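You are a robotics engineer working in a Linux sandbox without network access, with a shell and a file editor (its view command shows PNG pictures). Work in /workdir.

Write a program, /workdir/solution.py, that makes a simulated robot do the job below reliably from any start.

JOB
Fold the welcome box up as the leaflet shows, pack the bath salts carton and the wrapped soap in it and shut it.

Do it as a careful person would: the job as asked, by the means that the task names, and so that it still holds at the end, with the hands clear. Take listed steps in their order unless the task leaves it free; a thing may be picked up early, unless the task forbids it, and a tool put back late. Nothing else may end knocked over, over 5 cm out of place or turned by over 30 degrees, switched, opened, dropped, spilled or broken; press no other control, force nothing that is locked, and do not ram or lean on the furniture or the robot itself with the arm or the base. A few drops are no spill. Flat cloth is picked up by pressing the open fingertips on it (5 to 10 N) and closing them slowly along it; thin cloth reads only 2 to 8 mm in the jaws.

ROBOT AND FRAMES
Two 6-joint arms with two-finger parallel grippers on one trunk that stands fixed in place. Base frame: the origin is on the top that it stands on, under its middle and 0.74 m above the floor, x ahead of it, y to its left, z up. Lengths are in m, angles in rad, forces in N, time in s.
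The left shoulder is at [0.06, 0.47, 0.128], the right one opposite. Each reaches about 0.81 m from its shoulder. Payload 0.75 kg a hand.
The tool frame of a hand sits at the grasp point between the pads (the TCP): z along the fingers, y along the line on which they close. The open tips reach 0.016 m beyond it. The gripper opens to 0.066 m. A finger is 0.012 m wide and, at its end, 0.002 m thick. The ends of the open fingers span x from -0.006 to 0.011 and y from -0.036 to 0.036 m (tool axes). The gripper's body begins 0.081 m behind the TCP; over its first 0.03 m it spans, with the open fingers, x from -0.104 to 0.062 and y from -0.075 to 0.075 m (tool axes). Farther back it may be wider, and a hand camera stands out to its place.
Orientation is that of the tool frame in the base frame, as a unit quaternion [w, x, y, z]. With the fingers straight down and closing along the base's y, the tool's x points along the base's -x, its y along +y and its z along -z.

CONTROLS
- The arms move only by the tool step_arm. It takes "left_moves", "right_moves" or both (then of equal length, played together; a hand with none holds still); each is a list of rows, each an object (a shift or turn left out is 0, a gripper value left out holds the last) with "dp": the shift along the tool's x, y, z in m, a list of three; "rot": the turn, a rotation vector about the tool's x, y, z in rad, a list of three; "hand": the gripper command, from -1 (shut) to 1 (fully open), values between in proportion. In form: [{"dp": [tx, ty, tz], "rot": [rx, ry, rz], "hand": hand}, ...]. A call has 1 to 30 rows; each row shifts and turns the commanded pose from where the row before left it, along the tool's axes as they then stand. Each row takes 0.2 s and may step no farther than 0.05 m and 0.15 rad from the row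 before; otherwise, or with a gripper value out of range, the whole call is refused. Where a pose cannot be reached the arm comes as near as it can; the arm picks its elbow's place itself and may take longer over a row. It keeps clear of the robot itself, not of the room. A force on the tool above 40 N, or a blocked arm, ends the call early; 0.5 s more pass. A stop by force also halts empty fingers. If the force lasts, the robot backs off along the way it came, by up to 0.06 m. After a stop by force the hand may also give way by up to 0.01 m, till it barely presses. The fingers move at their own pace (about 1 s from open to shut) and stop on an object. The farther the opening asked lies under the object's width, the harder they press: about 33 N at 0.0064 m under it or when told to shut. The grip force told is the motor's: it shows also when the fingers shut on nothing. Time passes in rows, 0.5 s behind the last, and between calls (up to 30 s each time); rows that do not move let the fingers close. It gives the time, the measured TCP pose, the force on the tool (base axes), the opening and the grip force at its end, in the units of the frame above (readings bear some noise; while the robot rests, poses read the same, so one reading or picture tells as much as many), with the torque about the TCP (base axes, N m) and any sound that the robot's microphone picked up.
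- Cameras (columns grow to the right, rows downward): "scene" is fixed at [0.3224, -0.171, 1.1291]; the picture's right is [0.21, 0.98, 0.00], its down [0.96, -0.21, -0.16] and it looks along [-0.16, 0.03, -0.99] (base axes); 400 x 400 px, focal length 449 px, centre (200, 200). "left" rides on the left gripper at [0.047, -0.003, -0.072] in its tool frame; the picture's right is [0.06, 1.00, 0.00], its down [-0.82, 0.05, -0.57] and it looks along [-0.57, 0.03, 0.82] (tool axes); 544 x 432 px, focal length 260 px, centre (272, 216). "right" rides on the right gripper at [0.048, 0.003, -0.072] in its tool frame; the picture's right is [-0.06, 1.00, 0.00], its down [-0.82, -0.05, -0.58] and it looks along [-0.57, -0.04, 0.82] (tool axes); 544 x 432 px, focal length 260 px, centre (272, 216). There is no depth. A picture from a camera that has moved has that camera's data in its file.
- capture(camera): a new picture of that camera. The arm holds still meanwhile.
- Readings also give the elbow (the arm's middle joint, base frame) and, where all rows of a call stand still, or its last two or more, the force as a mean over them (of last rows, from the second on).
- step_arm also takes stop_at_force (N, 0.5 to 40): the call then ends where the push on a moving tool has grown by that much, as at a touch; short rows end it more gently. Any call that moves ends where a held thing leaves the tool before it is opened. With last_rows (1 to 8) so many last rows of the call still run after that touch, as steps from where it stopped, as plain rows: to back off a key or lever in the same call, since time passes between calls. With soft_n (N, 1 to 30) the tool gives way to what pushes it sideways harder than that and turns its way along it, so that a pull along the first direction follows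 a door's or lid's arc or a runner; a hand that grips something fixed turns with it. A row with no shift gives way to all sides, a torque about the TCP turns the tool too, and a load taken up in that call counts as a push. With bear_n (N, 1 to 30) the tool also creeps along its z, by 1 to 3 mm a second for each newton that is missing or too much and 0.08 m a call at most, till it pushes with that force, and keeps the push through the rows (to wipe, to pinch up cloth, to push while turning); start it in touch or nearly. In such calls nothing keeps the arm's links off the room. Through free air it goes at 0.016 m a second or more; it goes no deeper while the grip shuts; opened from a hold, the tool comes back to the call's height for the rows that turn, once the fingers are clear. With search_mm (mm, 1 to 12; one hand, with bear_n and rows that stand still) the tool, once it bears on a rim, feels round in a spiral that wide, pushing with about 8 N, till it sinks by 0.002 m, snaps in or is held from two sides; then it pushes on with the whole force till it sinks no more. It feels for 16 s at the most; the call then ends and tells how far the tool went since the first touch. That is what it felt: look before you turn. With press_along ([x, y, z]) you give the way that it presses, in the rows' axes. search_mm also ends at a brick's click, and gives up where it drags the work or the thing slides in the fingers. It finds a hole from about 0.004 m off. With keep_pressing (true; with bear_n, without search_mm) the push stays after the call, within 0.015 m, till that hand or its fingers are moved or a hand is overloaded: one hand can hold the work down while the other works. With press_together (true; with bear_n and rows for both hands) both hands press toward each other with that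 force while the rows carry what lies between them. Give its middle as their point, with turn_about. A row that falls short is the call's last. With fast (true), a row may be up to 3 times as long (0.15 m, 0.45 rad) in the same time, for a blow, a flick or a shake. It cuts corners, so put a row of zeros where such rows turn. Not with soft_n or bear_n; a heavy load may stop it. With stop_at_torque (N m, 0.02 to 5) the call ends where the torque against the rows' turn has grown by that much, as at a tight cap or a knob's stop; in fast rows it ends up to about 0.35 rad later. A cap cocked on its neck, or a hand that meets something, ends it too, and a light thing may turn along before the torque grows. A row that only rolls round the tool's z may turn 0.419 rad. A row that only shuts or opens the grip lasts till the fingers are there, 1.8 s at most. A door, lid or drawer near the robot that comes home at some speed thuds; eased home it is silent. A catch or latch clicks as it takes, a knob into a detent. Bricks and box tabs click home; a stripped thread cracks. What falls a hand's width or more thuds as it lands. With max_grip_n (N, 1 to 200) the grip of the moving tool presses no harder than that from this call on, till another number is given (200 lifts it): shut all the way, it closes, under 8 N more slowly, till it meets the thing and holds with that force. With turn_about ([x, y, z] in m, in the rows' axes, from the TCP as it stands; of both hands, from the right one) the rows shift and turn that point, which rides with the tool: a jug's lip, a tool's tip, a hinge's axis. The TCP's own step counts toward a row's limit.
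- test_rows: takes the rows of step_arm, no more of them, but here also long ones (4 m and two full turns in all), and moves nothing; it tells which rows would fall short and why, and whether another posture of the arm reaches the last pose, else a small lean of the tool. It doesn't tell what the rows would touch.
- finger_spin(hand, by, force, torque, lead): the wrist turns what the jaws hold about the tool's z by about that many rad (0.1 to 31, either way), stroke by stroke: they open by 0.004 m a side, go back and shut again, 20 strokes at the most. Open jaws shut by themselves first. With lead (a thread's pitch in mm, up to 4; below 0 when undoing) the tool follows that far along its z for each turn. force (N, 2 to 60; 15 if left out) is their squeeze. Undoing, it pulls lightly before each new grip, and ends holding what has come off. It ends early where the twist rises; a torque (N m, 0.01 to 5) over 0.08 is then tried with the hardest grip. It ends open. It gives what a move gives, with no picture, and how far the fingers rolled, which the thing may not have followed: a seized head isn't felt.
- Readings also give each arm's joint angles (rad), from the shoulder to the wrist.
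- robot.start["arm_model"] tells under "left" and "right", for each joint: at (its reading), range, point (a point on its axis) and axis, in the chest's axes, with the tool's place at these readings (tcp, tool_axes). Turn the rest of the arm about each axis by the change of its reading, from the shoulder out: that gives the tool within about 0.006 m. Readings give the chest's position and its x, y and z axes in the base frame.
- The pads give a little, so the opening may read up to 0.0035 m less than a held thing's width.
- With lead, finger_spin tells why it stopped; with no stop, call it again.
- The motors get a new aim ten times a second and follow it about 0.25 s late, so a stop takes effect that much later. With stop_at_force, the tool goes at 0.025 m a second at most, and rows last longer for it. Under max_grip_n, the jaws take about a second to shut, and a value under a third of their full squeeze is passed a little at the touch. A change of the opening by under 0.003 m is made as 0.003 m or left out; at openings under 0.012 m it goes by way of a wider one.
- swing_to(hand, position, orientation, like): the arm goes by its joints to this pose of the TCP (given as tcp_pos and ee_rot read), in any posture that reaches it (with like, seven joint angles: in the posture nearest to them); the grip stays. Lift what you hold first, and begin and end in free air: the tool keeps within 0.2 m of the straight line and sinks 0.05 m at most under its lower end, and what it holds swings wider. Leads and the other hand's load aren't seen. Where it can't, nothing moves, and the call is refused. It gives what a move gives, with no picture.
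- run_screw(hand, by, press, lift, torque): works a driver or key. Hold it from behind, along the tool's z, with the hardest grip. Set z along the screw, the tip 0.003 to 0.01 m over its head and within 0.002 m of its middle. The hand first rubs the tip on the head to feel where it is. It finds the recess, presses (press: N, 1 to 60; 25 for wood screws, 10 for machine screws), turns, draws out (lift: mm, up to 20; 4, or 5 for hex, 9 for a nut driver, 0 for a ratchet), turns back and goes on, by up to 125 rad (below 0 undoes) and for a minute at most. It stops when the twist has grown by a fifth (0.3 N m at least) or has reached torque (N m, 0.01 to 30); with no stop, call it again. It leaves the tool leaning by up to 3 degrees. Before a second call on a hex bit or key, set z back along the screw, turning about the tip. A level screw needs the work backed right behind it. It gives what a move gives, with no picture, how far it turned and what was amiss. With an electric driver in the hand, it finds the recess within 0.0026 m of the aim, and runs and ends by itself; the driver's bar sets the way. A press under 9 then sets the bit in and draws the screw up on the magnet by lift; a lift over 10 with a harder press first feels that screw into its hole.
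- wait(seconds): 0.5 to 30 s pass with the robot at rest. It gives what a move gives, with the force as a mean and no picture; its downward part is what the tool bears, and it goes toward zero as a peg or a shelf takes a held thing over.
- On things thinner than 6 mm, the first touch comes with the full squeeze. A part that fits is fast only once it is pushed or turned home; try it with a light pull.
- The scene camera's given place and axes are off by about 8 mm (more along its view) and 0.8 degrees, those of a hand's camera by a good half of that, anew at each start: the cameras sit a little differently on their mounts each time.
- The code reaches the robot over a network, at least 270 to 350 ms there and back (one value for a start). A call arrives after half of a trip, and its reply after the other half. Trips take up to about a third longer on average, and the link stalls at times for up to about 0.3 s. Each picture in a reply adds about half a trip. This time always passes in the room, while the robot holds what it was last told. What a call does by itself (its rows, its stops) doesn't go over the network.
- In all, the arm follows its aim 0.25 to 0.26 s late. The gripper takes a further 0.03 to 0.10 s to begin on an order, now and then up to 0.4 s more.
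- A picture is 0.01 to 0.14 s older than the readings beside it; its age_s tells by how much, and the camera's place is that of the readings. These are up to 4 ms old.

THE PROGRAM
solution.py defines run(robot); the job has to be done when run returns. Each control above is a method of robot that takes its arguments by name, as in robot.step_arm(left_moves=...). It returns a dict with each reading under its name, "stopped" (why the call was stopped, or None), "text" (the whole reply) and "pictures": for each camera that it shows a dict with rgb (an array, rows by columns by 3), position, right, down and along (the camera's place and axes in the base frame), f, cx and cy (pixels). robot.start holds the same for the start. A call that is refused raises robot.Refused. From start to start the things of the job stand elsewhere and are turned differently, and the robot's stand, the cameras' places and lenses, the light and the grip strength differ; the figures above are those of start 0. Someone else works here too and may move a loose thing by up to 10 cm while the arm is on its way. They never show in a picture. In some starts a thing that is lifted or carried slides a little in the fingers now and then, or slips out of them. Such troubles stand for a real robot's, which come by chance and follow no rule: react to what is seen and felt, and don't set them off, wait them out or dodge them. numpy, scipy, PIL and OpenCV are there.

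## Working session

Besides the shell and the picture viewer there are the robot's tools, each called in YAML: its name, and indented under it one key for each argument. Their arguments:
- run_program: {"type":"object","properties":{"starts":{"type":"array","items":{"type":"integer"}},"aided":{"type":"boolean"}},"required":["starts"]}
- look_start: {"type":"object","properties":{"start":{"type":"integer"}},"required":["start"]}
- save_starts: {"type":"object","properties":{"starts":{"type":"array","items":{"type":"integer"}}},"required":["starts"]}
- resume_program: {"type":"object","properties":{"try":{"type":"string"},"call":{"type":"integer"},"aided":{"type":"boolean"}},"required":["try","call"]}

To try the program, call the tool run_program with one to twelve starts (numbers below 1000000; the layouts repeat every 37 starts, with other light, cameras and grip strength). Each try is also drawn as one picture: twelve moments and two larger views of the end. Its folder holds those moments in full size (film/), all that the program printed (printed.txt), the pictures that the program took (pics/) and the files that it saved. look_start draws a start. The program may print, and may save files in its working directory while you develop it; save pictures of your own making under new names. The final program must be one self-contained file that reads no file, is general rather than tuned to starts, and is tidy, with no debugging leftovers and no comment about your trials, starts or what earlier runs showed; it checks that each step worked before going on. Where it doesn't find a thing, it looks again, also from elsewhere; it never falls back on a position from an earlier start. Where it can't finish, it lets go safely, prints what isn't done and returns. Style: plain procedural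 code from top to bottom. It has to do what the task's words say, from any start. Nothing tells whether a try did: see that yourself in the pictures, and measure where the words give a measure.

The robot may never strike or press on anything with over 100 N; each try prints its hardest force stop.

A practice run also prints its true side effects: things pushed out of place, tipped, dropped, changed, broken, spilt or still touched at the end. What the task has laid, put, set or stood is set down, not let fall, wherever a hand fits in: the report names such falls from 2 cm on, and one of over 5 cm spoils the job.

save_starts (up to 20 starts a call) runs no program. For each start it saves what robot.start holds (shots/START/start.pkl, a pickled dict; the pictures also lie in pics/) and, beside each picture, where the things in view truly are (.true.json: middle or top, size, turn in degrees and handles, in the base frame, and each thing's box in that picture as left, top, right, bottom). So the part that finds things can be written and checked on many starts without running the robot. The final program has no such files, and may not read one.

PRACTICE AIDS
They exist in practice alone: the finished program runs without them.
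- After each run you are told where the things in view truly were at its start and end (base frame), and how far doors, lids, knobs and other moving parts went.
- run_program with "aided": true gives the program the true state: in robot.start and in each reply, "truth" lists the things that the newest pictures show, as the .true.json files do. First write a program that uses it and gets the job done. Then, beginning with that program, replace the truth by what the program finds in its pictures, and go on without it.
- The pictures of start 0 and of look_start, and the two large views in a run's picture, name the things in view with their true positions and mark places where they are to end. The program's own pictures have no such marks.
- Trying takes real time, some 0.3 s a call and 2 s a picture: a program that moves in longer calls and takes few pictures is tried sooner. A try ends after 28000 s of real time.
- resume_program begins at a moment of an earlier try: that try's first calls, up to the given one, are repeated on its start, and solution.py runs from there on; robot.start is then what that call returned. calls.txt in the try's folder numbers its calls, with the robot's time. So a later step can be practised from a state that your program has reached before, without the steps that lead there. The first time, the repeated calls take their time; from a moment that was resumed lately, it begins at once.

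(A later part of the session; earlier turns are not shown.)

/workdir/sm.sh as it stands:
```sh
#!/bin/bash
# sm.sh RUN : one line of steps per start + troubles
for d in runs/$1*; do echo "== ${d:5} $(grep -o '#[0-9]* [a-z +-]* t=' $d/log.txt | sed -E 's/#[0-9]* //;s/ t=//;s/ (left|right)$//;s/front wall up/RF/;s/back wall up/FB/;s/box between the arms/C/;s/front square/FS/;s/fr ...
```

```bash
cd /workdir && wc -l src/*.py && ./sm.sh 069 | head -150
```

```text
  127 src/kin.py
   12 src/main.py
   81 src/model.py
  355 src/motion.py
   93 src/setup.py
  820 src/steps.py
  108 src/track.py
  337 src/vision.py
 1933 total
== 069_start119 RF RF RF RF FB FB C front fe- be- fe+ be+ S- fe+ S+ pB pW w- w+ tuck q- q+ L end  t=1338
26 REFUSED swing_to it found no way there; nothing moved
== 069_start121 RF RF RF RF RF FB FB C C front fe- be- fe+ be+ S- C fe+ S- S+ pB pW fW pW w- w+ tuck q- q+ L end  t=1481
== 069_start126 RF RF RF FB C front fe+ be+ fe- be-  t=536
    raise Trouble("the box is not in sight")
<run_path>.Trouble: the box is not in sight
== 069_start127 RF RF RF RF FB FB C front fe+ be+ fe- be- S+ S+ S- pB pW w+ w- tuck q+ q- L end  t=1224
== 069_start128 RF RF RF RF RF FB C front fe+ be+ fe- be- FB FB RF RF RF RF RF RF FB FB RF RF  t=1118
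369   ! ['stopped in row 5 (right hand): the force on the tool passed its limit at 47 N (the reading']
369   PRINT back ear-: stopped in row 5 (right hand): the force on the tool passed its limit at 47 N (the readings are from after the stop); the comma
381   PRINT back wall up: no room to fold the back wall do_job fold_back tipping_place 
421   ! ["left hand out of reach, approached as far as the arm can: row 7 (row 7: the arm can't take"]
421   PRINT back wall up: out of reach do_job fold_back lead follow move 
422   ! ["left hand out of reach, approached as far as the arm can: row 1 (row 1: the arm can't take"]
518 REFUSED swing_to it found no way there; nothing moved
561   PRINT back wall up: no room to fold the back wall do_job fold_back tipping_place 
== 069_start130 RF RF RF RF FB C front fe+ be+ fe- be- S+ S- S- pB pW pW pW pW pW pW  t=999
583 stopped
== 069_start131 RF RF RF RF FB FB C front fe- be- fe+ be+ S- fe+ S+ pB pW pW fW pW pW fW pW fW C w- w+ tuck q- q+ L end  t=1505
568   PRINT wrapped soap packed: the wrapped soap is no longer where it was do_job pack put 
616   PRINT wrapped soap packed: the wrapped soap is no longer where it was do_job pack put 
644   PRINT wrapped soap packed: the wrapped soap is no longer where it was do_job pack put 
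== 069_start134 RF RF RF FB C front fe+ be+ fe- be- S+ S+ S+ S+ FS S+ S- pB pW C w+ w- tuck q+ q- L end  t=1453
== 069_start138 RF RF RF RF FB FB C C front fe- be- C fe+ be+ S- fe+ C S- S+ S+ pB pW w- w+ tuck q- q+ L end  t=1475
== 069_start139 RF RF RF RF FB FB C front fe- be- fe+ be+ S- S+ pB pW w- w+ tuck q- q+ L end  t=1312
== 069_start144 RF RF RF RF FB FB C front fe- be- fe+ be+ S- fe+ C FS S- S+ pB pW pW pW pW pW pW  t=1197
734 stopped
== 069_start145 RF RF FB FB C front fe+ be+ fe- be- S+ fe- C C FS S+ S+ S+ S+ C S+  t=1192
402   PRINT front ear-: the right hand missed the card do_job fold_front_ear pinch 
702 stopped
```

```bash
cd /workdir && cat src/steps.py | sed -n 1,420p
```

```text
# ---------------------------------------------------------------- handling the card
# A state is a pose of the box, taken from where it now lies, with its fold angles.
# The poses of a way are in the box's frame. Each hand works at the end of the box that is nearer to it.

HEEL = np.array([0.0085, 0, 0.016])
NARROW = 0.002
HERE = np.eye(4)
SIDE_WALL = ("outer", "rim", "inner")
EARS = ("front ear", "back ear")


def side_of(hand):
    return 1 if (hand == "left") == (world["facing"] > 0) else -1


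def sided(name, hand):
    return name + ("+" if side_of(hand) > 0 else "-")


def latched(hand):
    return world["tabs"][hand] >= 2


def state(pose=HERE, **angles):
    return pose, dict(world["angles"], **angles)


def sweep(start, end, step=10):
    return np.linspace(start, end, int(abs(end - start) / step) + 2)


def leaning(place, side, lean, azimuth, roll=0, point=TIP):
    """The tool standing on a place and leaning out over one end of the box."""
    out = np.array([side * cos(azimuth), sin(azimuth), 0])
    z = -out * sin(lean) - EZ * cos(lean)
    return tool_pose(place, z, rot(z * np.radians(side * roll)) @ (out * cos(lean) - EZ * sin(lean)), point)


def plan(hand, options, states, gap, box=None, things=None):
    box = world["box"] if box is None else box
    return best_way(hand, [(cost, box @ np.array(poses), label) for cost, poses, label in options],
                    [box_points(box @ pose, angles) for pose, angles in states], gap,
                    surroundings(hand) if things is None else things)


def watch(hand):
    """Bring the hand to where its camera has the box in view."""
    side = side_of(hand)
    options = [(0.004 * abs(azimuth + 30) + far, [leaning([side * far * cos(azimuth), far * sin(azimuth), 0.13 + far / 2], side, 25, azimuth)], None)
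               for azimuth in (-30, -15, 0, 20) for far in (0.17, 0.22, 0.28)]
    _, Q, _ = plan(hand, options, [state()], FULL_GAP, things=surroundings(hand) + [0, 0, 0, 0.02])
    try:
        travel(hand, REST[hand] if Q is None else Q[0])
    except Trouble:
        rest(hand)


def look(worked=()):
    """Measure the box's place and folds; those just worked on may have come to any angle."""
    for hand in HANDS:
        if not arms[hand]["at work"]:
            watch(hand)
    fixed = {sided(name, hand) for hand in HANDS for name in SIDE_WALL + EARS if latched(hand)}
    world["angles"].update(dict.fromkeys(fixed, 90.0))
    doubts = {name: 100 if name in worked else 15 for name in NAMES[1:] if name not in fixed}
    views, expected = take_views(), world["angles"]
    for attempt in range(4):
        if attempt == 2:
            views, world["angles"] = views[:2] + overview(), expected
            seek_box(views)
        fit_box(views, dict.fromkeys(doubts, 100) if attempt == 3 else doubts)
        if agreement(views) > (0.53, 0.42, 0.5, 0.33)[attempt]:
            return views
    raise Trouble("the box is not in sight")


def approach(hand, options, states, gap):
    """Bring the hand to the start of the best way and see that the box is still there; gives the way's label."""
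    _, Q, label = plan(hand, options, states, gap)
    if Q is None:
        raise NoRoom("no room for the %s hand" % hand)
    travel(hand, Q[0], gap)
    if not arms[other(hand)]["at work"] and agreement([take_view(other(hand)), take_view("scene")]) < 0.25:
        raise Trouble("the box is no longer where it was")
    arms[hand]["at work"] = True
    return label


def follow(hand, poses, step=0.015):
    move(hand, [world["box"] @ T for T in poses], step)


def work_card(hand, way):
    """Follow poses, each with its opening, while the card slides between the fingers."""
    for T, gap in way:
        for attempt in range(3):
            try:
                move(hand, [world["box"] @ T], 0.008, None if gap == arms[hand]["gap"] else gap)
                break
            except Trouble as trouble:
                if "left the tool" not in str(trouble) or attempt == 2:
                    raise


def pinches(panel, spots, states):
    """Ways to lead a panel through states, pinched at one of the spots (cost, x, y, heading) on the flat blank."""
    frames = [pose @ panel_frames(angles)[panel] for pose, angles in states]
    middle = 2 * CARD if panel.startswith("outer") else CARD / 2
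    options = []
    for cost, x, y, heading in spots:
        z = np.array([cos(heading), sin(heading), 0])
        for flip in (1, -1):
            grasp = tool_pose([x, y, middle], z, flip * np.cross(EZ, z))
            poses = [F @ grasp for F in frames]
            options.append((cost, [drawn_back(poses[0], 0.05), *poses, drawn_back(poses[-1], 0.05)], grasp))
    return options


def pinch(hand, panel, spots, states, gap=0.04):
    arms[hand]["holds"] = panel, approach(hand, pinches(panel, spots, states), states[:1] + states, gap)
    lead(hand, states[:1])
    set_gap(hand, 0)
    if felt_gap(hand) < 0.0004:
        raise Trouble("the %s hand missed the card" % hand)


def lead(hand, states):
    panel, grasp = arms[hand]["holds"]
    follow(hand, [pose @ panel_frames(angles)[panel] @ grasp for pose, angles in states])
    world["angles"] = dict(states[-1][1])


def let_set(seconds=2):
    """Give an overbent crease time to take its set."""
    act("wait", seconds=seconds)


def let_go(hand):
    """Ease off, open and draw back; a stop on the way is no reason to stay."""
    arm = arms[hand]
    for _ in range(3):
        if not arm["at work"]:
            return
        with suppress(Trouble):
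            if arm["push"].any():
                move(hand, [shifted(aim(hand), z=0 if "holds" in arm else 0.004)], 0.002, push=np.zeros(3))
            if arm.pop("holds", None):
                set_gap(hand, max(arm["gap"], 0.032))
            move(hand, [drawn_back(aim(hand), 0.055)], 0.02)
            arm["at work"] = False
    if arm["at work"]:
        raise Trouble("the %s hand cannot get clear" % hand)


def let_go_both():
    for hand in sorted(HANDS, key=lambda hand: arms[hand]["push"].any()):
        let_go(hand)


def presses(hand, spots, azimuths, leans=(20, 30, 40, 52)):
    """Ways to put the fingertips on flat card."""
    side = side_of(hand)
    return [(0.05 * k, [shifted(T, z=0.05), T], T) for k, (x, y) in enumerate(spots) for azimuth in azimuths for lean in leans
            for roll in (0, 75) for T in [leaning([side * x, y, CARD], side, lean, azimuth, roll, HEEL)]]


def hold_down(hand, states, leans=(30, 20)):
    """Pin the box to the table by this hand's side wall: press on it while it lies flat, pinch it once it stands."""
    side = side_of(hand)
    if latched(hand):
        spots = [(0.1 * k, side * (0.113 + lean / 7500), -lean / 1200, 90 + side * (90 - lean)) for k, lean in enumerate(leans)]
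        pinch(hand, sided("outer", hand), spots, states, 0.032)
        bear(hand, 7)
    else:
        T = approach(hand, presses(hand, [(0.125, 0), (0.165, -0.02)], (0, -25)), states, NARROW)
        press_on(hand, world["box"] @ T, 8)


# ---------------------------------------------------------------- the front and back walls

def station():
    """Where the box is made up: midway between the arms, with room for the lid behind it."""
    ahead = world["clutter"][abs(world["clutter"][:, 1]) < 0.25, 0].min(initial=1.0)
    return on_table(0.26 if world["facing"] else np.clip(ahead - 0.17, 0.177, 0.19), 0, world["facing"] - np.pi / 2)


def away_from(goal, distance, turn):
    offset = inv(goal) @ world["box"]
    return np.linalg.norm(offset[:2, 3]) > distance or abs(yaw_of(offset)) > np.radians(turn)


def card_room(poses, angles, all_lifted=False):
    """The card's room to the robot's feet, under which it passes unless lifted, and to the clutter, at poses (x, y, yaw)."""
    points = box_points(HERE, angles)
    points = points[points[:, 2] < 0.06][::3]
    feet, clutter = from_map(world["room"], placed(poses, points)).transpose(2, 0, 1)
    return np.c_[feet[:, (points[:, 2] > 0.003) | all_lifted].min(1), clutter.min(1)]


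def front_spots(hand, leans=range(-20, 50, 10)):
    side = side_of(hand)
    return [(0.003 * abs(lean), side * 0.045, -0.093, 90 + side * lean) for lean in leans]


def overhang(box, hand):
    return -inland(apply(box, [side_of(hand) * 0.045, -0.093, 0]))


def rising():
    return [state(front=angle) for angle in (20, 40, 65, 90, 115)]


def edge_place():
    """A hand and a place at the table's edge, to which the blank can slide, where that hand can raise the front wall."""
    best, states = (-np.inf, None, None), rising()
    for hand in HANDS:
        out = (overhang(world["box"], hand) - 0.036) * np.cos(world["facing"])
        shifts = [(out, y) for y in sorted(np.arange(-0.15, 0.16, 0.015), key=abs)]
        for shift in [(0, 0)] + shifts if abs(out) < 0.014 else shifts:
            box, cost = shifted(world["box"], *shift), 0.3 * any(shift) + 2 * abs(shift[1])
            way_in = card_room(np.linspace(flat_pose(box), [station()[0, 3], *flat_pose(box)[1:]], 12), states[3][1])
            room = min(way_in[:, 0].min() / 0.02, way_in[0, 1] / 0.02, 1)
            if room > 0.2 and room - cost > best[0]:
                ease, _, _ = plan(hand, pinches("front", front_spots(hand, range(-20, 70, 10)), states), states[:1] + states,
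                                  FULL_GAP, box, scenery())
                best = max(best, (min(ease, room) - cost, hand, box), key=lambda way: way[0])
    if best[1] is None:
        raise Trouble("no place to take hold of the front wall")
    return best[1:]


def slide(goal):
    """Draw the flat blank along the table under two shut fingertips."""
    shift = (inv(world["box"]) @ goal)[:3, 3] * 1.1
    ways = {}
    for hand in HANDS:
        azimuth = np.degrees(np.arctan2(shift[1], side_of(hand) * shift[0]))
        ways[hand] = [(cost + 0.005 * abs(off), poses + [shifted(T, *shift), shifted(poses[0], *shift)], T) for off in (0, -35, 35, -70, 70)
                      for cost, poses, T in presses(hand, [(0.04, 0.035), (0.04, 0.15)], (azimuth + off, azimuth + off + 180), [35])[::2]]
    hand = max(HANDS, key=lambda hand: plan(hand, ways[hand], [state()], NARROW, things=scenery())[0])
    rest(other(hand))
    press_on(hand, world["box"] @ approach(hand, ways[hand], [state()], NARROW), 13)
    move(hand, [shifted(aim(hand), *world["box"][:3, :3] @ shift)], 0.012)
    world["box"] = goal


def raise_front():
    """Slide the front wall out over the table's edge; once it is there, pinch it and bend it up."""
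    hand, goal = edge_place()
    if clear_way([world["box"], goal]):
        return
    if away_from(goal, 0.001, 1):
        return slide(goal)
    rest(other(hand))
    pinch(hand, "front", front_spots(hand, range(-20, 70, 10)), rising(), FULL_GAP)
    lead(hand, [state(front=angle) for angle in [*sweep(20, 115, 6), *sweep(110, 65, 6)]])


def tipping():
    """The floor tipped up and over the back wall, which stays on the table."""
    return [state(turn_about(PANELS["back"]["pivot"], EX, -np.radians(angle)), back=angle,
                  front=np.interp(angle, (100, 140), (90, 120)) - angle) for angle in range(0, 141, 5)]


def back_presses(hand):
    return presses(hand, [(0.06, 0.104), (0.06, 0.125)], (0, 15, 30, 45, 60))


def tipping_ease(box, hand):
    """How freely this hand could tip the floor there while the other holds the back wall down."""
    states, things = [state()] + tipping()[::4], scenery()
    ease, Q, _ = plan(hand, pinches("front", front_spots(hand), states), states[:1] + states, 0.035, box, things)
    if Q is None:
        return ease
    things = np.concatenate([things] + [arm_balls(hand, q, 0) for q in Q[2:8]])
    return min(ease, plan(other(hand), back_presses(other(hand)), states[1:7:5], NARROW, box, things)[0])


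def route_to(goal):
    """The arc to a place (x, y, yaw) that leaves the box most room, or None where there is too little."""
    straight, angles = np.linspace(flat_pose(world["box"]), goal, 13), state(front=85)[1]
    bulge = sin(np.linspace(0, 180, 13))[:, None]

    def score(bends):
        room = card_room((straight + bulge * bends[:, None]).reshape(-1, 3), angles).reshape(len(bends), -1)
        return -np.exp(-room / 0.005).mean(1) - np.linalg.norm(bends * [1, 1, 0.1], axis=1)

    route = straight + bulge * search(score, (0, 0, 0), (0.08, 0.08, 0.6), (0.02, 0.02, 0.15), 3)[0]
    room = card_room(route, angles).min(1)
    return [on_table(*pose) for pose in route] if room.min() > min(room[0], 0) - 0.003 else None


def tipping_place():
    """A hand and a place, here or as near as can be, with room to tip the floor over."""
    here = flat_pose(world["box"])
    places = np.r_[[here], flat_pose(station()) + np.mgrid[-0.2:0.2:0.01, -0.2:0.2:0.01, -0.63:0.64:0.07].reshape(3, -1).T]
    room = np.concatenate([card_room(part, state(front=90)[1], True).min(1) for part in np.array_split(places, 30)])
    merit = 15 * np.minimum(room, 0.016) - np.linalg.norm((places - here) * [1, 1, 0.1], axis=1)
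    merit[0] += 0.03
    merit[(room < 0.002) | (inland(places) < 0)] = -np.inf
    while merit.max() > -np.inf:
        place = places[merit.argmax()]
        for hand in HANDS:
            if tipping_ease(on_table(*place), hand) > (0.5 if merit.argmax() else 0.15) and route_to(place):
                return hand, on_table(*place)
        merit[np.linalg.norm((places - place) * [1, 1, 0.2], axis=1) < (0.02 if merit.argmax() else 0.005)] = -np.inf
    raise NoRoom("no room to fold the back wall")


def carry(goal):
    """Pinch the front wall and slide the box to a place, or as far toward it as one hand can."""
    box, upright, route = world["box"], max(world["angles"]["front"], 85), route_to(flat_pose(goal))
    if not route:
        raise NoRoom("no room to move the box")
    if clear_way(route):
        return

    def way(count):
        return [state()] + [state(inv(box) @ pose, front=upright) for pose in route[:count]] + [state(inv(box) @ route[count - 1])]

    def merit(choice):
        hand, count = choice
        some = way(count)[::2]
        return 0.22 * count + plan(hand, pinches("front", front_spots(hand), some), some[:1] + some, 0.035, things=scenery())[0]

    hand, count = max(product(HANDS, (13, 9, 5)), key=merit)
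    rest(other(hand))
    pinch(hand, "front", front_spots(hand), way(count)[::2], 0.035)
    lead(hand, way(count))
    world["box"] = route[count - 1]


def steer(hand, goal):
    """Shift the pinched box until it is seen at a place close by."""
    for _ in range(3):
        if away_from(goal, 0.003, 1):
            move(hand, [goal @ inv(world["box"]) @ aim(hand)], 0.005)
            world["box"] = goal
            look()
    if away_from(goal, 0.008, 3):
        raise Trouble("the box does not follow the %s hand" % hand)


def fold_back():
    """Crease the back wall by tipping the floor over it, at a place with room for that."""
    hand, goal = tipping_place()
    if away_from(goal, 0.03, 8):
        return carry(goal)
    if clear_way([world["box"], goal]):
        return
    holder, states, there = other(hand), tipping(), inv(world["box"]) @ goal
    rest(holder)
    pinch(hand, "front", front_spots(hand), [state()] + [(there @ pose, angles) for pose, angles in states[::4]], 0.035)
    lead(hand, [state(front=angle) for angle in sweep(world["angles"]["front"], 90, 6)])
    steer(hand, goal)
    panel, grasp = arms[hand]["holds"]
    swept = [arm_balls(hand, inverse(hand, world["box"] @ pose @ panel_frames(angles)[panel] @ grasp), 0) for pose, angles in states[:21:4]]
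    _, Q, T = plan(holder, back_presses(holder), states[:21:20], NARROW, things=np.concatenate([surroundings(holder)] + swept))
    if Q is None:
        raise NoRoom("no room to hold the back wall down")
    travel(holder, Q[0], NARROW)
    arms[holder]["at work"] = True
    press_on(holder, world["box"] @ T, 8)
    lead(hand, states[:21])
    bear(hand, 6)
    move(holder, [drawn_back(aim(holder), 0.05)], push=np.zeros(3))
    let_go(holder)
    rest(holder)
    lead(hand, states[21:])
    let_set()
    lead(hand, states[:12:-1])
    push_down(hand, 0)
    lead(hand, states[12::-1])
    world["angles"].update(back=62, lid=5)
    lead(hand, [state(front=angle) for angle in [*sweep(90, 120, 6), *sweep(114, 62, 6)]])


def pushing(panel, spot, side, angles, first, last, face=-1):
    """The way of shut fingertips that push a panel round its crease, leaning first one way and then another."""
    way = []
    for angle, attitude in zip(angles, np.linspace(first, last, len(angles))):
        F = panel_frames(state(**{panel: angle})[1])[panel]
        T = leaning(apply(F, [side * spot[0], spot[1], CARD * (face > 0)]), side, *attitude)
        way.append(shifted(T, *face * F[:3, 2] * (abs(F[:3, 2] @ T[:3, :2]) @ [0.0085, 0.003])))
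    return way


def push_over(hand, panel, spot, bend, attitudes, farther=()):
    """Push a panel well past square, and farther until it resists, so that it springs back to about square."""
    side, now = side_of(hand), world["angles"][panel]
    angles, options = sweep(now - 22, bend, 8), []
    for k, (first, last) in enumerate(attitudes):
        way = pushing(panel, spot, side, angles, first, last)
        back = [T for T, angle in zip(way, angles) if angle > 64][::-1]
        options.append((0.02 * k, [drawn_back(way[0], 0.05)] + way, (way, back, last)))
    way, back, last = approach(hand, options, [state(**{panel: max(angle, now)}) for angle in [now, *angles]], NARROW)
    follow(hand, way, 0.025)
    free = felt_force(hand)[2]
    for T in pushing(panel, spot, side, farther, last, last):
        if felt_force(hand)[2] - free < 9:
            follow(hand, [T])
    let_set(3)
    follow(hand, back, 0.025)
    world["angles"][panel] = 88
    let_go(hand)


def square_front(hand):
    hold_down(other(hand), [state(), state(front=150)])
    push_over(hand, "front", (0.035, -0.102), 144,
              [(first, last) for first in ((45, -50), (45, -30), (36, -60)) for last in ((30, -10), (22, -10))], range(146, 165, 2))
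    world["angles"].update({sided("front ear", each): -9 for each in HANDS})


def straighten_front(hand):
    states = [state(front=angle) for angle in sweep(world["angles"]["front"], 88, 6)]
    hold_down(other(hand), states)
    pinch(hand, "front", front_spots(hand), states, 0.035)
```

```bash
cd /workdir && cat src/steps.py | sed -n 420,820p
```

```text
    pinch(hand, "front", front_spots(hand), states, 0.035)
    lead(hand, states)


def fold_front_ear(hand):
    side, ear = side_of(hand), sided("front ear", hand)
    wall, now = world["angles"]["front"], world["angles"][ear]
    over = [state(front=np.interp(angle, (now, now + 35), (wall, 82)), **{ear: angle}) for angle in sweep(now, 150)]
    back = [state(front=np.interp(angle, (88, 150), (88.5, 82)), **{ear: angle}) for angle in sweep(140, 88)]
    hold_down(other(hand), [state()])
    pinch(hand, ear, [(0.01 * abs(lean), side * 0.12, -0.083, 90 + side * lean) for lean in range(-10, 30, 10)], over + back, 0.035)
    lead(hand, over)
    let_set()
    lead(hand, back)
    let_go(hand)


def fold_back_ear(hand):
    hold_down(other(hand), [state()])
    push_over(hand, sided("back ear", hand), (0.123, 0.076), 150,
              [(first, last) for first in ((45, 0), (45, -15), (36, 30), (32, 12)) for last in ((45, -20), (45, -45), (26, -35))])


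# ---------------------------------------------------------------- the side walls

# The inner fingertip's way under the flat side wall (or astride a half-folded one), over the ears and down inside:
# distance from the box's middle (mm), height (mm), lean (degrees), opening (mm).
# It rises at the end, which lifts the tabs over the floor.
FROM_FLAT = [(235, 50, 45, 2), (215, 14, 45, 2), (168, 12, 45, 2), (160, 32, 45, 2), (146, 53, 45, 2), (126, 70, 42, 2),
             (105, 82, 38, 2), (90, 92, 33, 28), (80, 100, 27, 55), (66, 96, 22, 55), (53, 87, 18, 55), (44, 73, 15, 58)]
FROM_HALF = [(117, 109, 35, 62), (88, 68, 35, 62), (70, 68, 30, 58), (55, 66, 24, 56)]
INSIDE = [(41, 58, 13, 58), (40, 45, 12, 53), (44, 31, 8, 46), (56, 20, 2, 33), (67, 16, -3, 23), (73, 17, -3, 16),
          (78, 20, -2, 10), (81, 22, 0, 4.5)]


def side_pose(side, tilt, out, height, lean=0, gap=0, y=-13):
    place = np.array([side * (out + cos(lean) * gap / 2), y, height - sin(lean) * gap / 2]) / 1000
    return tool_pose(place, [-side * sin(lean), tilt, -cos(lean)], EY)


def rolls(hand):
    """The box rolled onto its other end, so that a fingertip can slip under this hand's side wall."""
    side = side_of(hand)
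    return [turn_about(np.array([-side * 0.0857, 0, 0]), -side * EY, np.radians(angle)) for angle in (0, 5, 10, 15)]


def hold_back_wall(hand):
    """Stand the back wall up by its ear and bear down on that."""
    side, ear, angles = side_of(hand), sided("back ear", hand), world["angles"]
    up = [state(back=angle, **{ear: np.interp(angle, (angles["back"], 92), (angles[ear], 90))}) for angle in sweep(angles["back"], 94.5, 6)]
    pinch(hand, ear, [(0.01 * abs(lean - 40), side * 0.115, 0.085, -90 - side * lean) for lean in range(30, 50, 5)],
          up + [(pose, up[-1][1]) for pose in rolls(other(hand))], 0.035)
    lead(hand, up)
    bear(hand, 7)


def lean_lid_back(hand):
    """Bend the lid back, so that its wings are out of the side walls' way."""
    now, options = world["angles"]["lid"], []
    angles = sweep(now + 14, -36)
    for k, attitude in enumerate((lean, azimuth) for lean in (40, 30, 52) for azimuth in (-45, -60, -30)):
        way = pushing("lid", (0.03, 0.205), side_of(hand), angles, attitude, attitude, 1)
        options.append((0.03 * k, [drawn_back(way[0], 0.05)] + way, way))
    way = approach(hand, options, [state(lid=min(angle, now)) for angle in [now, *angles]], NARROW)
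    follow(hand, way)
    let_set()
    follow(hand, way[:1:-1])
    world["angles"]["lid"] = -16
    let_go(hand)


def press_tabs_home(hand):
    """Press on the rim of a side wall that stays shut but has not clicked."""
    T = side_pose(side_of(hand), 0.2, 83.3, 59, y=0)
    approach(hand, [(0, [drawn_back(T, 0.04), T], None)], [state()], 0)
    press_on(hand, world["box"] @ T, 10)
    for _ in range(5):
        if not latched(hand):
            push_down(hand, 4 - arms[hand]["push"][2])
    world["tabs"][hand] += 1


def fold_side(hand):
    """Stand a side wall up, roll it in over the ears and lock its tabs in the floor."""
    side, holder = side_of(hand), other(hand)
    world["locking"] = hand
    if latched(holder):
        hold_down(holder, [state(pose) for pose in rolls(hand)], (11, 20))
    else:
        hold_back_wall(holder)
    if world["angles"]["lid"] + world["angles"]["back"] > 83:
        lean_lid_back(hand)
    flat = world["angles"][sided("outer", hand)] < 25
    rows, options = (FROM_FLAT if flat else FROM_HALF) + INSIDE, []
    for k, (tilt, roll) in enumerate(((0.2, 0), (-0.1, 1.2), (-0.2, 1.3))):
        way = [(side_pose(side, np.interp(lean, (18, 33), (0.2, tilt)), out, height, lean, gap)
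                @ turn_about(TIP, side * EZ, np.interp(out, (117, 165), (0, roll))), gap / 1000) for out, height, lean, gap in rows]
        options.append((0.05 * k, [T for T, _ in way], way))
    if flat:
        lead(holder, [state(pose) for pose in rolls(hand)])
    way = approach(hand, options, [state()], rows[0][3] / 1000)
    if flat:
        follow(hand, [T for T, _ in way[1:3]])
        lead(holder, [state(pose) for pose in rolls(hand)[::-1]])
    work_card(hand, way[3 if flat else 1:-len(INSIDE)])
    if not latched(holder):
        push_down(holder, 0)  # a back wall that leans in would be in the rim's way
        lead(holder, [state(back=91.5)])
    work_card(hand, way[-len(INSIDE):])
    if felt_gap(hand) > 0.009:
        set_gap(hand, 0.04)
        raise Trouble("the side wall did not close")
    world["angles"].update({sided(name, hand): 90.0 for name in SIDE_WALL})
    if not latched(holder):
        let_go(holder)
    follow(hand, [side_pose(side, 0.2, 83.3, 8)], 0.002)
    move(hand, [true_pose(hand)])
    set_gap(hand, 0.04)
    move(hand, [drawn_back(aim(hand), 0.02)])
    let_go(hand)


# ---------------------------------------------------------------- the carton and the soap

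SEATS = {SALTS: (-0.03, 0.004), SOAP: (0.032, 0.004)}
OVER_WALL = 0.078


def packed(name, slack=0.0):
    """Whether an item lies in the box, clear of where the wings and the tuck flap go."""
    if name not in world["items"]:
        return False
    corners = apply(inv(world["box"]) @ world["items"][name], block_corners(item_block(name)))
    return (abs(corners[:, :2] - [0, 0.005]) - slack < [0.07, 0.055]).all()


def find_item(name):
    if not any(note_item(views, name) for views in look_round()):
        raise Trouble("the %s is not in sight" % name)


def routes_to(name, goals):
    """Free routes (cost, poses) for an item to any of the goals (cost, pose), the lower the better."""
    start, routes = world["items"][name], []
    things = np.r_[scenery(), item_balls(name), balls(box_points(world["box"], world["angles"]))]
    side = np.sign((inv(world["box"]) @ start)[0, 3])

    def room(poses):
        return min(block_distance(pose, item_block(name), things) for pose in poses)

    for (cost, goal), turn, low in product(goals, (0, np.pi), (0.032, OVER_WALL)):
        end = goal @ frame(rz(turn))
        above = shifted(end, z=OVER_WALL)
        ways = [(0, [shifted(end, z=low)])]
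        for far, forward_by in ((0.18, 0.02), (0.26, 0.02), (0.2, 0.05)):
            beside = shifted(end, *world["box"][:3, :3] @ [side * far, -forward_by, 0])
            ways.append((far / 3, [shifted(beside, z=low), shifted(beside, z=OVER_WALL), above]))
        for extra, stops in ways:
            way = lines([shifted(start, z=low)] + stops, 0.025)
            if room(way) > min(0.01, room([start, above]) - 0.005):
                routes.append((cost + extra + 3 * low + 0.002 * len(way), [start, *way, end]))
    return routes


def carries(name, routes):
    """Ways to take an item by its long sides and carry it along one of the routes."""
    options = []
    for cost, route in routes:
        poses = np.array([shifted(route[0], z=0.07), *route, shifted(route[-1], z=OVER_WALL)])
        for lean in (0, -10, 10, -20, 20):
            for flip in (1, -1):
                grasp = tool_pose([0, 0, 0.005 - ITEMS[name][2] / 2], [sin(lean), 0, -cos(lean)], flip * EX)
                options.append((cost + 0.004 * abs(lean), poses @ grasp, (grasp, route)))
    return options


def gripping(hand):
    return link["reply"][hand + "_grasp_force"] > 4


def put(name, goals):
    """Pick an item up, carry it low, and set it down at one of the goals."""
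    start, size = world["items"][name], ITEMS[name]
    options, card = carries(name, routes_to(name, goals)), box_points(HERE, world["angles"])
    lid = balls(apply(world["box"], card[card[:, 2] > 0.062] * [1.2, 1, 1]))
    for hand in HANDS:
        rest(hand)
    ways = {hand: best_way(hand, options, [apply(world["box"], card)], size[1], np.r_[surroundings(hand, name), lid]) for hand in HANDS}
    hand = max(HANDS, key=lambda hand: ways[hand][0])
    _, Q, label = ways[hand]
    if Q is None:
        raise NoRoom("no room to pick up the %s" % name)
    grasp, route = label
    travel(hand, Q[0])
    seen, fit = find_block([take_view(hand), take_view("scene")], name, size, start, 0.03)
    if fit < 0.3 or abs(yaw_of(inv(start) @ seen)) > 0.25:
        del world["items"][name]
        raise Trouble("the %s is no longer where it was" % name)
    world["items"].pop(name)
    arms[hand]["at work"] = True
    move(hand, [shifted(seen, z=0.04) @ grasp, seen @ grasp])
    set_gap(hand, size[1] - 0.005)
    if not gripping(hand) or felt_gap(hand) > size[1] + 0.004:
        set_gap(hand, FULL_GAP)
        raise Trouble("the %s hand missed the %s" % (hand, name))
    try:
        move(hand, [pose @ grasp for pose in route[1:-1] + [shifted(route[-1], z=0.01)]], 0.026)
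    except Trouble:
        if gripping(hand):
            reached = np.argmin([np.linalg.norm(pose @ grasp - aim(hand)) for pose in route])
            move(hand, [pose @ grasp for pose in route[reached::-1]])
            set_gap(hand, FULL_GAP)
        raise
    move(hand, [route[-1] @ grasp], 0.003)
    set_gap(hand, size[1] + 0.006)
    move(hand, [shifted(route[-1], z=0.025) @ grasp])
    world["items"][name] = shifted(on_table(*flat_pose(route[-1])), z=size[2] / 2)


def clear_way(poses):
    """Set aside an item that lies where the card goes along these poses or on to the station; tells if there was one."""
    if latched("left") and latched("right"):
        return False
    blank = box_points(HERE, dict(world["angles"], front=0))[::3] * [1.15, 1, 0]
    swept = balls(np.concatenate([apply(pose, blank) for pose in lines(poses + [station()], 0.03)]))
    for name, pose in world["items"].items():
        if block_distance(pose, item_block(name), swept) < 0.012:
            places = plane(pose[:2, 3], 0.36, 0.03).reshape(-1, 3) + EZ * ITEMS[name][2] / 2
            things = np.r_[scenery(), item_balls(name), swept[::2]]
            reach = cdist(places[:, :2], [SHOULDER[hand][:2] for hand in HANDS]).min(1)
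            free = ((cdist(places, things[:, :3]) - things[:, 3]).min(1) > 0.075) & (inland(places) > 0.08) & (abs(reach - 0.33) < 0.12)
            places = sorted(places[free & (abs(places[:, 1]) < 0.42)], key=lambda place: np.linalg.norm(place - pose[:3, 3]))
            put(name, [(np.linalg.norm(place - pose[:3, 3]), frame(pose[:3, :3], place)) for place in places[:12:3]])
            return True
    return False


def pack(name):
    """Lay an item at a free end of the box; where the box hems it in, move the box away first."""
    x, y = SEATS[name]
    seats = [world["box"] @ frame(ry(-np.sign(at) * 0.08) @ rz(np.pi / 2), (at, y, CARD + ITEMS[name][2] / 2 + 0.002)) for at in (x, -x)]
    try:
        put(name, [(0, max(seats, key=lambda seat: min(block_distance(seat, item_block(name), item_balls(name)), 0.008)))])
    except NoRoom:
        aside = shifted(station(), y=-0.1 * np.sign(world["items"][name][1, 3]))
        carry(aside if away_from(aside, 0.03, 8) else station())


# ---------------------------------------------------------------- the lid

def fold_wing(hand):
    side, wing, angles = side_of(hand), sided("wing", hand), world["angles"]
    over = [state(lid=np.interp(angle, (20, 90), (angles["lid"], -8)), tuck=angles["tuck"] - 35 * (angle > 115), **{wing: angle})
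            for angle in sweep(angles[wing], 135)]
    back = [state(lid=-8, **{wing: angle}) for angle in sweep(125, 80)]
    hold_down(other(hand), [state()])
    pinch(hand, wing, [(0.01 * abs(lean - 30), side * 0.11, 0.192, -90 - side * lean) for lean in range(10, 50, 10)], over + back[2:])
    lead(hand, over)
    let_set()
    lead(hand, back)
    let_go(hand)


def fold_tuck(hand):
    side, angles = side_of(hand), world["angles"]
    over = [state(tuck=angle, lid=np.interp(angle, (60, 123), (angles["lid"], -29))) for angle in sweep(angles["tuck"], 123)]
    back = [state(tuck=angle, lid=np.interp(angle, (75, 123), (-3, -29))) for angle in sweep(115, 75)]
    hold_down(other(hand), [state()])
    pinch(hand, "tuck", [(0.01 * abs(lean - 40), side * 0.015, 0.257, -90 - side * lean) for lean in range(30, 55, 5)], over + back)
    lead(hand, over)
    let_set()
    lead(hand, back)
    let_go(hand)


def squeeze_wing(hand):
    """Squeeze a wing flat onto the lid from the side, so that it stays turned in past square."""
    side, wing, options = side_of(hand), sided("wing", hand), []
    lid = panel_frames(world["angles"])["lid"]
    for lean in (15, 25, 35):
        for flip in (1, -1):
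            way = []
            for angle in sweep(world["angles"][wing] - 12, 169, 14):
                behind = np.interp(angle, (100, 150), (0.014, 0))
                gap = 0.032 * sin(angle) + CARD + behind
                place = [side * (0.0775 + 0.032 * cos(angle)), 0.174, gap / 2 - behind]
                way.append((lid @ tool_pose(place, [-side * cos(lean), -sin(lean), 0], flip * EY), gap))
            options.append((0.01 * abs(lean - 25), [drawn_back(way[0][0], 0.04)] + [T for T, _ in way], way))
    hold_down(other(hand), [state()])
    way = approach(hand, options, [state()], 0.05)
    work_card(hand, way)
    let_set()
    work_card(hand, way[-2:0:-1])
    world["angles"][wing] = 99
    let_go(hand)


def closing(side, flip, tilt):
    """The open hand's way that brings the lid over, turns the tuck flap in behind the front wall and presses both home."""
    def astride(behind, before):
        z = np.cross(unit(behind - before), EX) * cos(tilt) - side * EX * sin(tilt)
        return tool_pose((behind + before) / 2, z, flip * EX), np.linalg.norm(behind - before)

    def spot(panel, y, lid, tuck):
        return apply(panel_frames(state(lid=lid, tuck=tuck)[1])[panel], [0, y, 0])

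    tuck = world["angles"]["tuck"]
    over = [(lid, tuck) for lid in sweep(min(world["angles"]["lid"] - 4, 45), 52, 14)]
    tucking = [(52, tuck), (52, 90), (55, 112), (62, 114), (67, 112), (71, 104)]
    home = [(74, 98), (80, 95), (85, 92), (88, 90), (90, 90), (91.5, 90)]
    way = [astride(tip, tip - FULL_GAP * np.array([0, cos(8), -sin(8)])) for tip in [spot("lid", 0.2086, *each) for each in over]]
    way += [astride(spot("lid", 0.1926, *each), spot("tuck", 0.2526, *each)) for each in tucking]
    way += [astride(tip, tip - 0.05 * EY) for tip in [spot("lid", 0.1976, *each) for each in home]]
    return way, [state(lid=lid, tuck=tuck) for lid, tuck in over[:1] + over + tucking + home]


def shut_lid(hand):
    side, holder, options = side_of(hand), other(hand), []
    rims = [(0.01 * abs(lean - 45), [drawn_back(T, 0.05), T], T) for lean in (38, 45, 52) for flip in (1, -1)
            for T in [tool_pose([-side * 0.084, -0.01, 0.0585], [side * sin(lean), 0, -cos(lean)], flip * EY)]]
    press_on(holder, world["box"] @ approach(holder, rims, [state()], 0), 7)
    for flip in (1, -1):
        for tilt in (8, 16, 24):
            way, states = closing(side, flip, tilt)
            options.append((0.005 * tilt, [drawn_back(way[0][0], 0.06)] + [T for T, _ in way], way))
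    work_card(hand, approach(hand, options, states, FULL_GAP))
    let_set()
    world["angles"].update(dict.fromkeys(("lid", "tuck", "wing+", "wing-"), 90.0))
    let_go(hand)


# ---------------------------------------------------------------- the job

def next_step(tries):
    """The first thing that is not yet as the leaflet shows it: its name, what it changes, its step and argument."""
    angles = world["angles"]

    def short(fold, good, enough):
        return angles[fold] < (good if tries[fold] < 2 else enough)

    def in_turn(name):
        return HANDS[tries[name] % 2]

    tray = all(map(latched, HANDS))
    if tray and angles["lid"] + angles["back"] > 176:
        return None
    for name in ITEMS:
        if name not in world["items"] and (tray or tries[name + " found"] < 2):
            return name + " found", [], find_item, name
        if tray and not packed(name, 0.006 * (tries[name + " packed"] - 1)):
            return name + " packed", [name], pack, name
    if angles["front"] < 30:
        return "front wall up", ["front"], raise_front
    if angles["back"] < 50:
        return "back wall up", ["front", "back"], fold_back
    if away_from(station(), *((0.008, 3) if world.get("cramped") else (0.025, 8))) and angles["lid"] < 30:
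        return "box between the arms", [], carry, station()
    if short("front", 82, 60) and max(angles["front ear+"], angles["front ear-"]) < 30:
        return "front", ["front"], square_front, in_turn("front")
    for hand in HANDS:
        for ear, step in zip(EARS, (fold_front_ear, fold_back_ear)):
            if short(sided(ear, hand), 72, 62):
                return sided(ear, hand), [sided(ear, hand)], step, hand
    if abs(angles["front"] - 88) > 3 and not any(map(latched, HANDS)) and tries["front square"] < 2 + tries[sided("side wall", "left")]:
        return "front square", ["front"], straighten_front, in_turn("front square")
    for hand in HANDS:
        folds = [sided(name, hand) for name in SIDE_WALL]
        if not latched(hand):
            return sided("side wall", hand), folds, press_tabs_home if sum(map(angles.get, folds)) > 255 else fold_side, hand
    for hand in HANDS:
        if angles[sided("wing", hand)] < 55:
            return sided("wing crease", hand), [sided("wing", hand), "lid"], fold_wing, hand
    if short("tuck", 55, 40):
        return "tuck", ["tuck", "lid"], fold_tuck, in_turn("tuck")
    for hand in HANDS:
        if short(sided("wing", hand), 89, 84) or not tries[sided("wing", hand)]:
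            return sided("wing", hand), [sided("wing", hand), "lid"], squeeze_wing, hand
    return "lid shut", ["lid"], shut_lid, in_turn("lid shut")


def do_job(tries):
    while step := next_step(tries):
        name, changed, action, *arguments = step
        tries[name] += 1
        if tries[name] > (14 if name.endswith("wall up") else 7):
            raise Trouble(name)
        aboard = {item: inv(world["box"]) @ pose for item, pose in world["items"].items()
                  if tries[item + " packed"] and packed(item, 0.03) and item not in changed}
        try:
            world["cramped"] = False
            action(*arguments)
        except Trouble as trouble:
            print("%s: %s" % (name, trouble))
            world["cramped"] = isinstance(trouble, NoRoom)
        let_go_both()
        views = look(changed)
        for item in list(world["items"]):
            if item in aboard:
                world["items"][item] = world["box"] @ aboard[item]
            if not note_item(views, item, 0.55 if item in aboard else 0.28) and item in changed:
                del world["items"][item]
```

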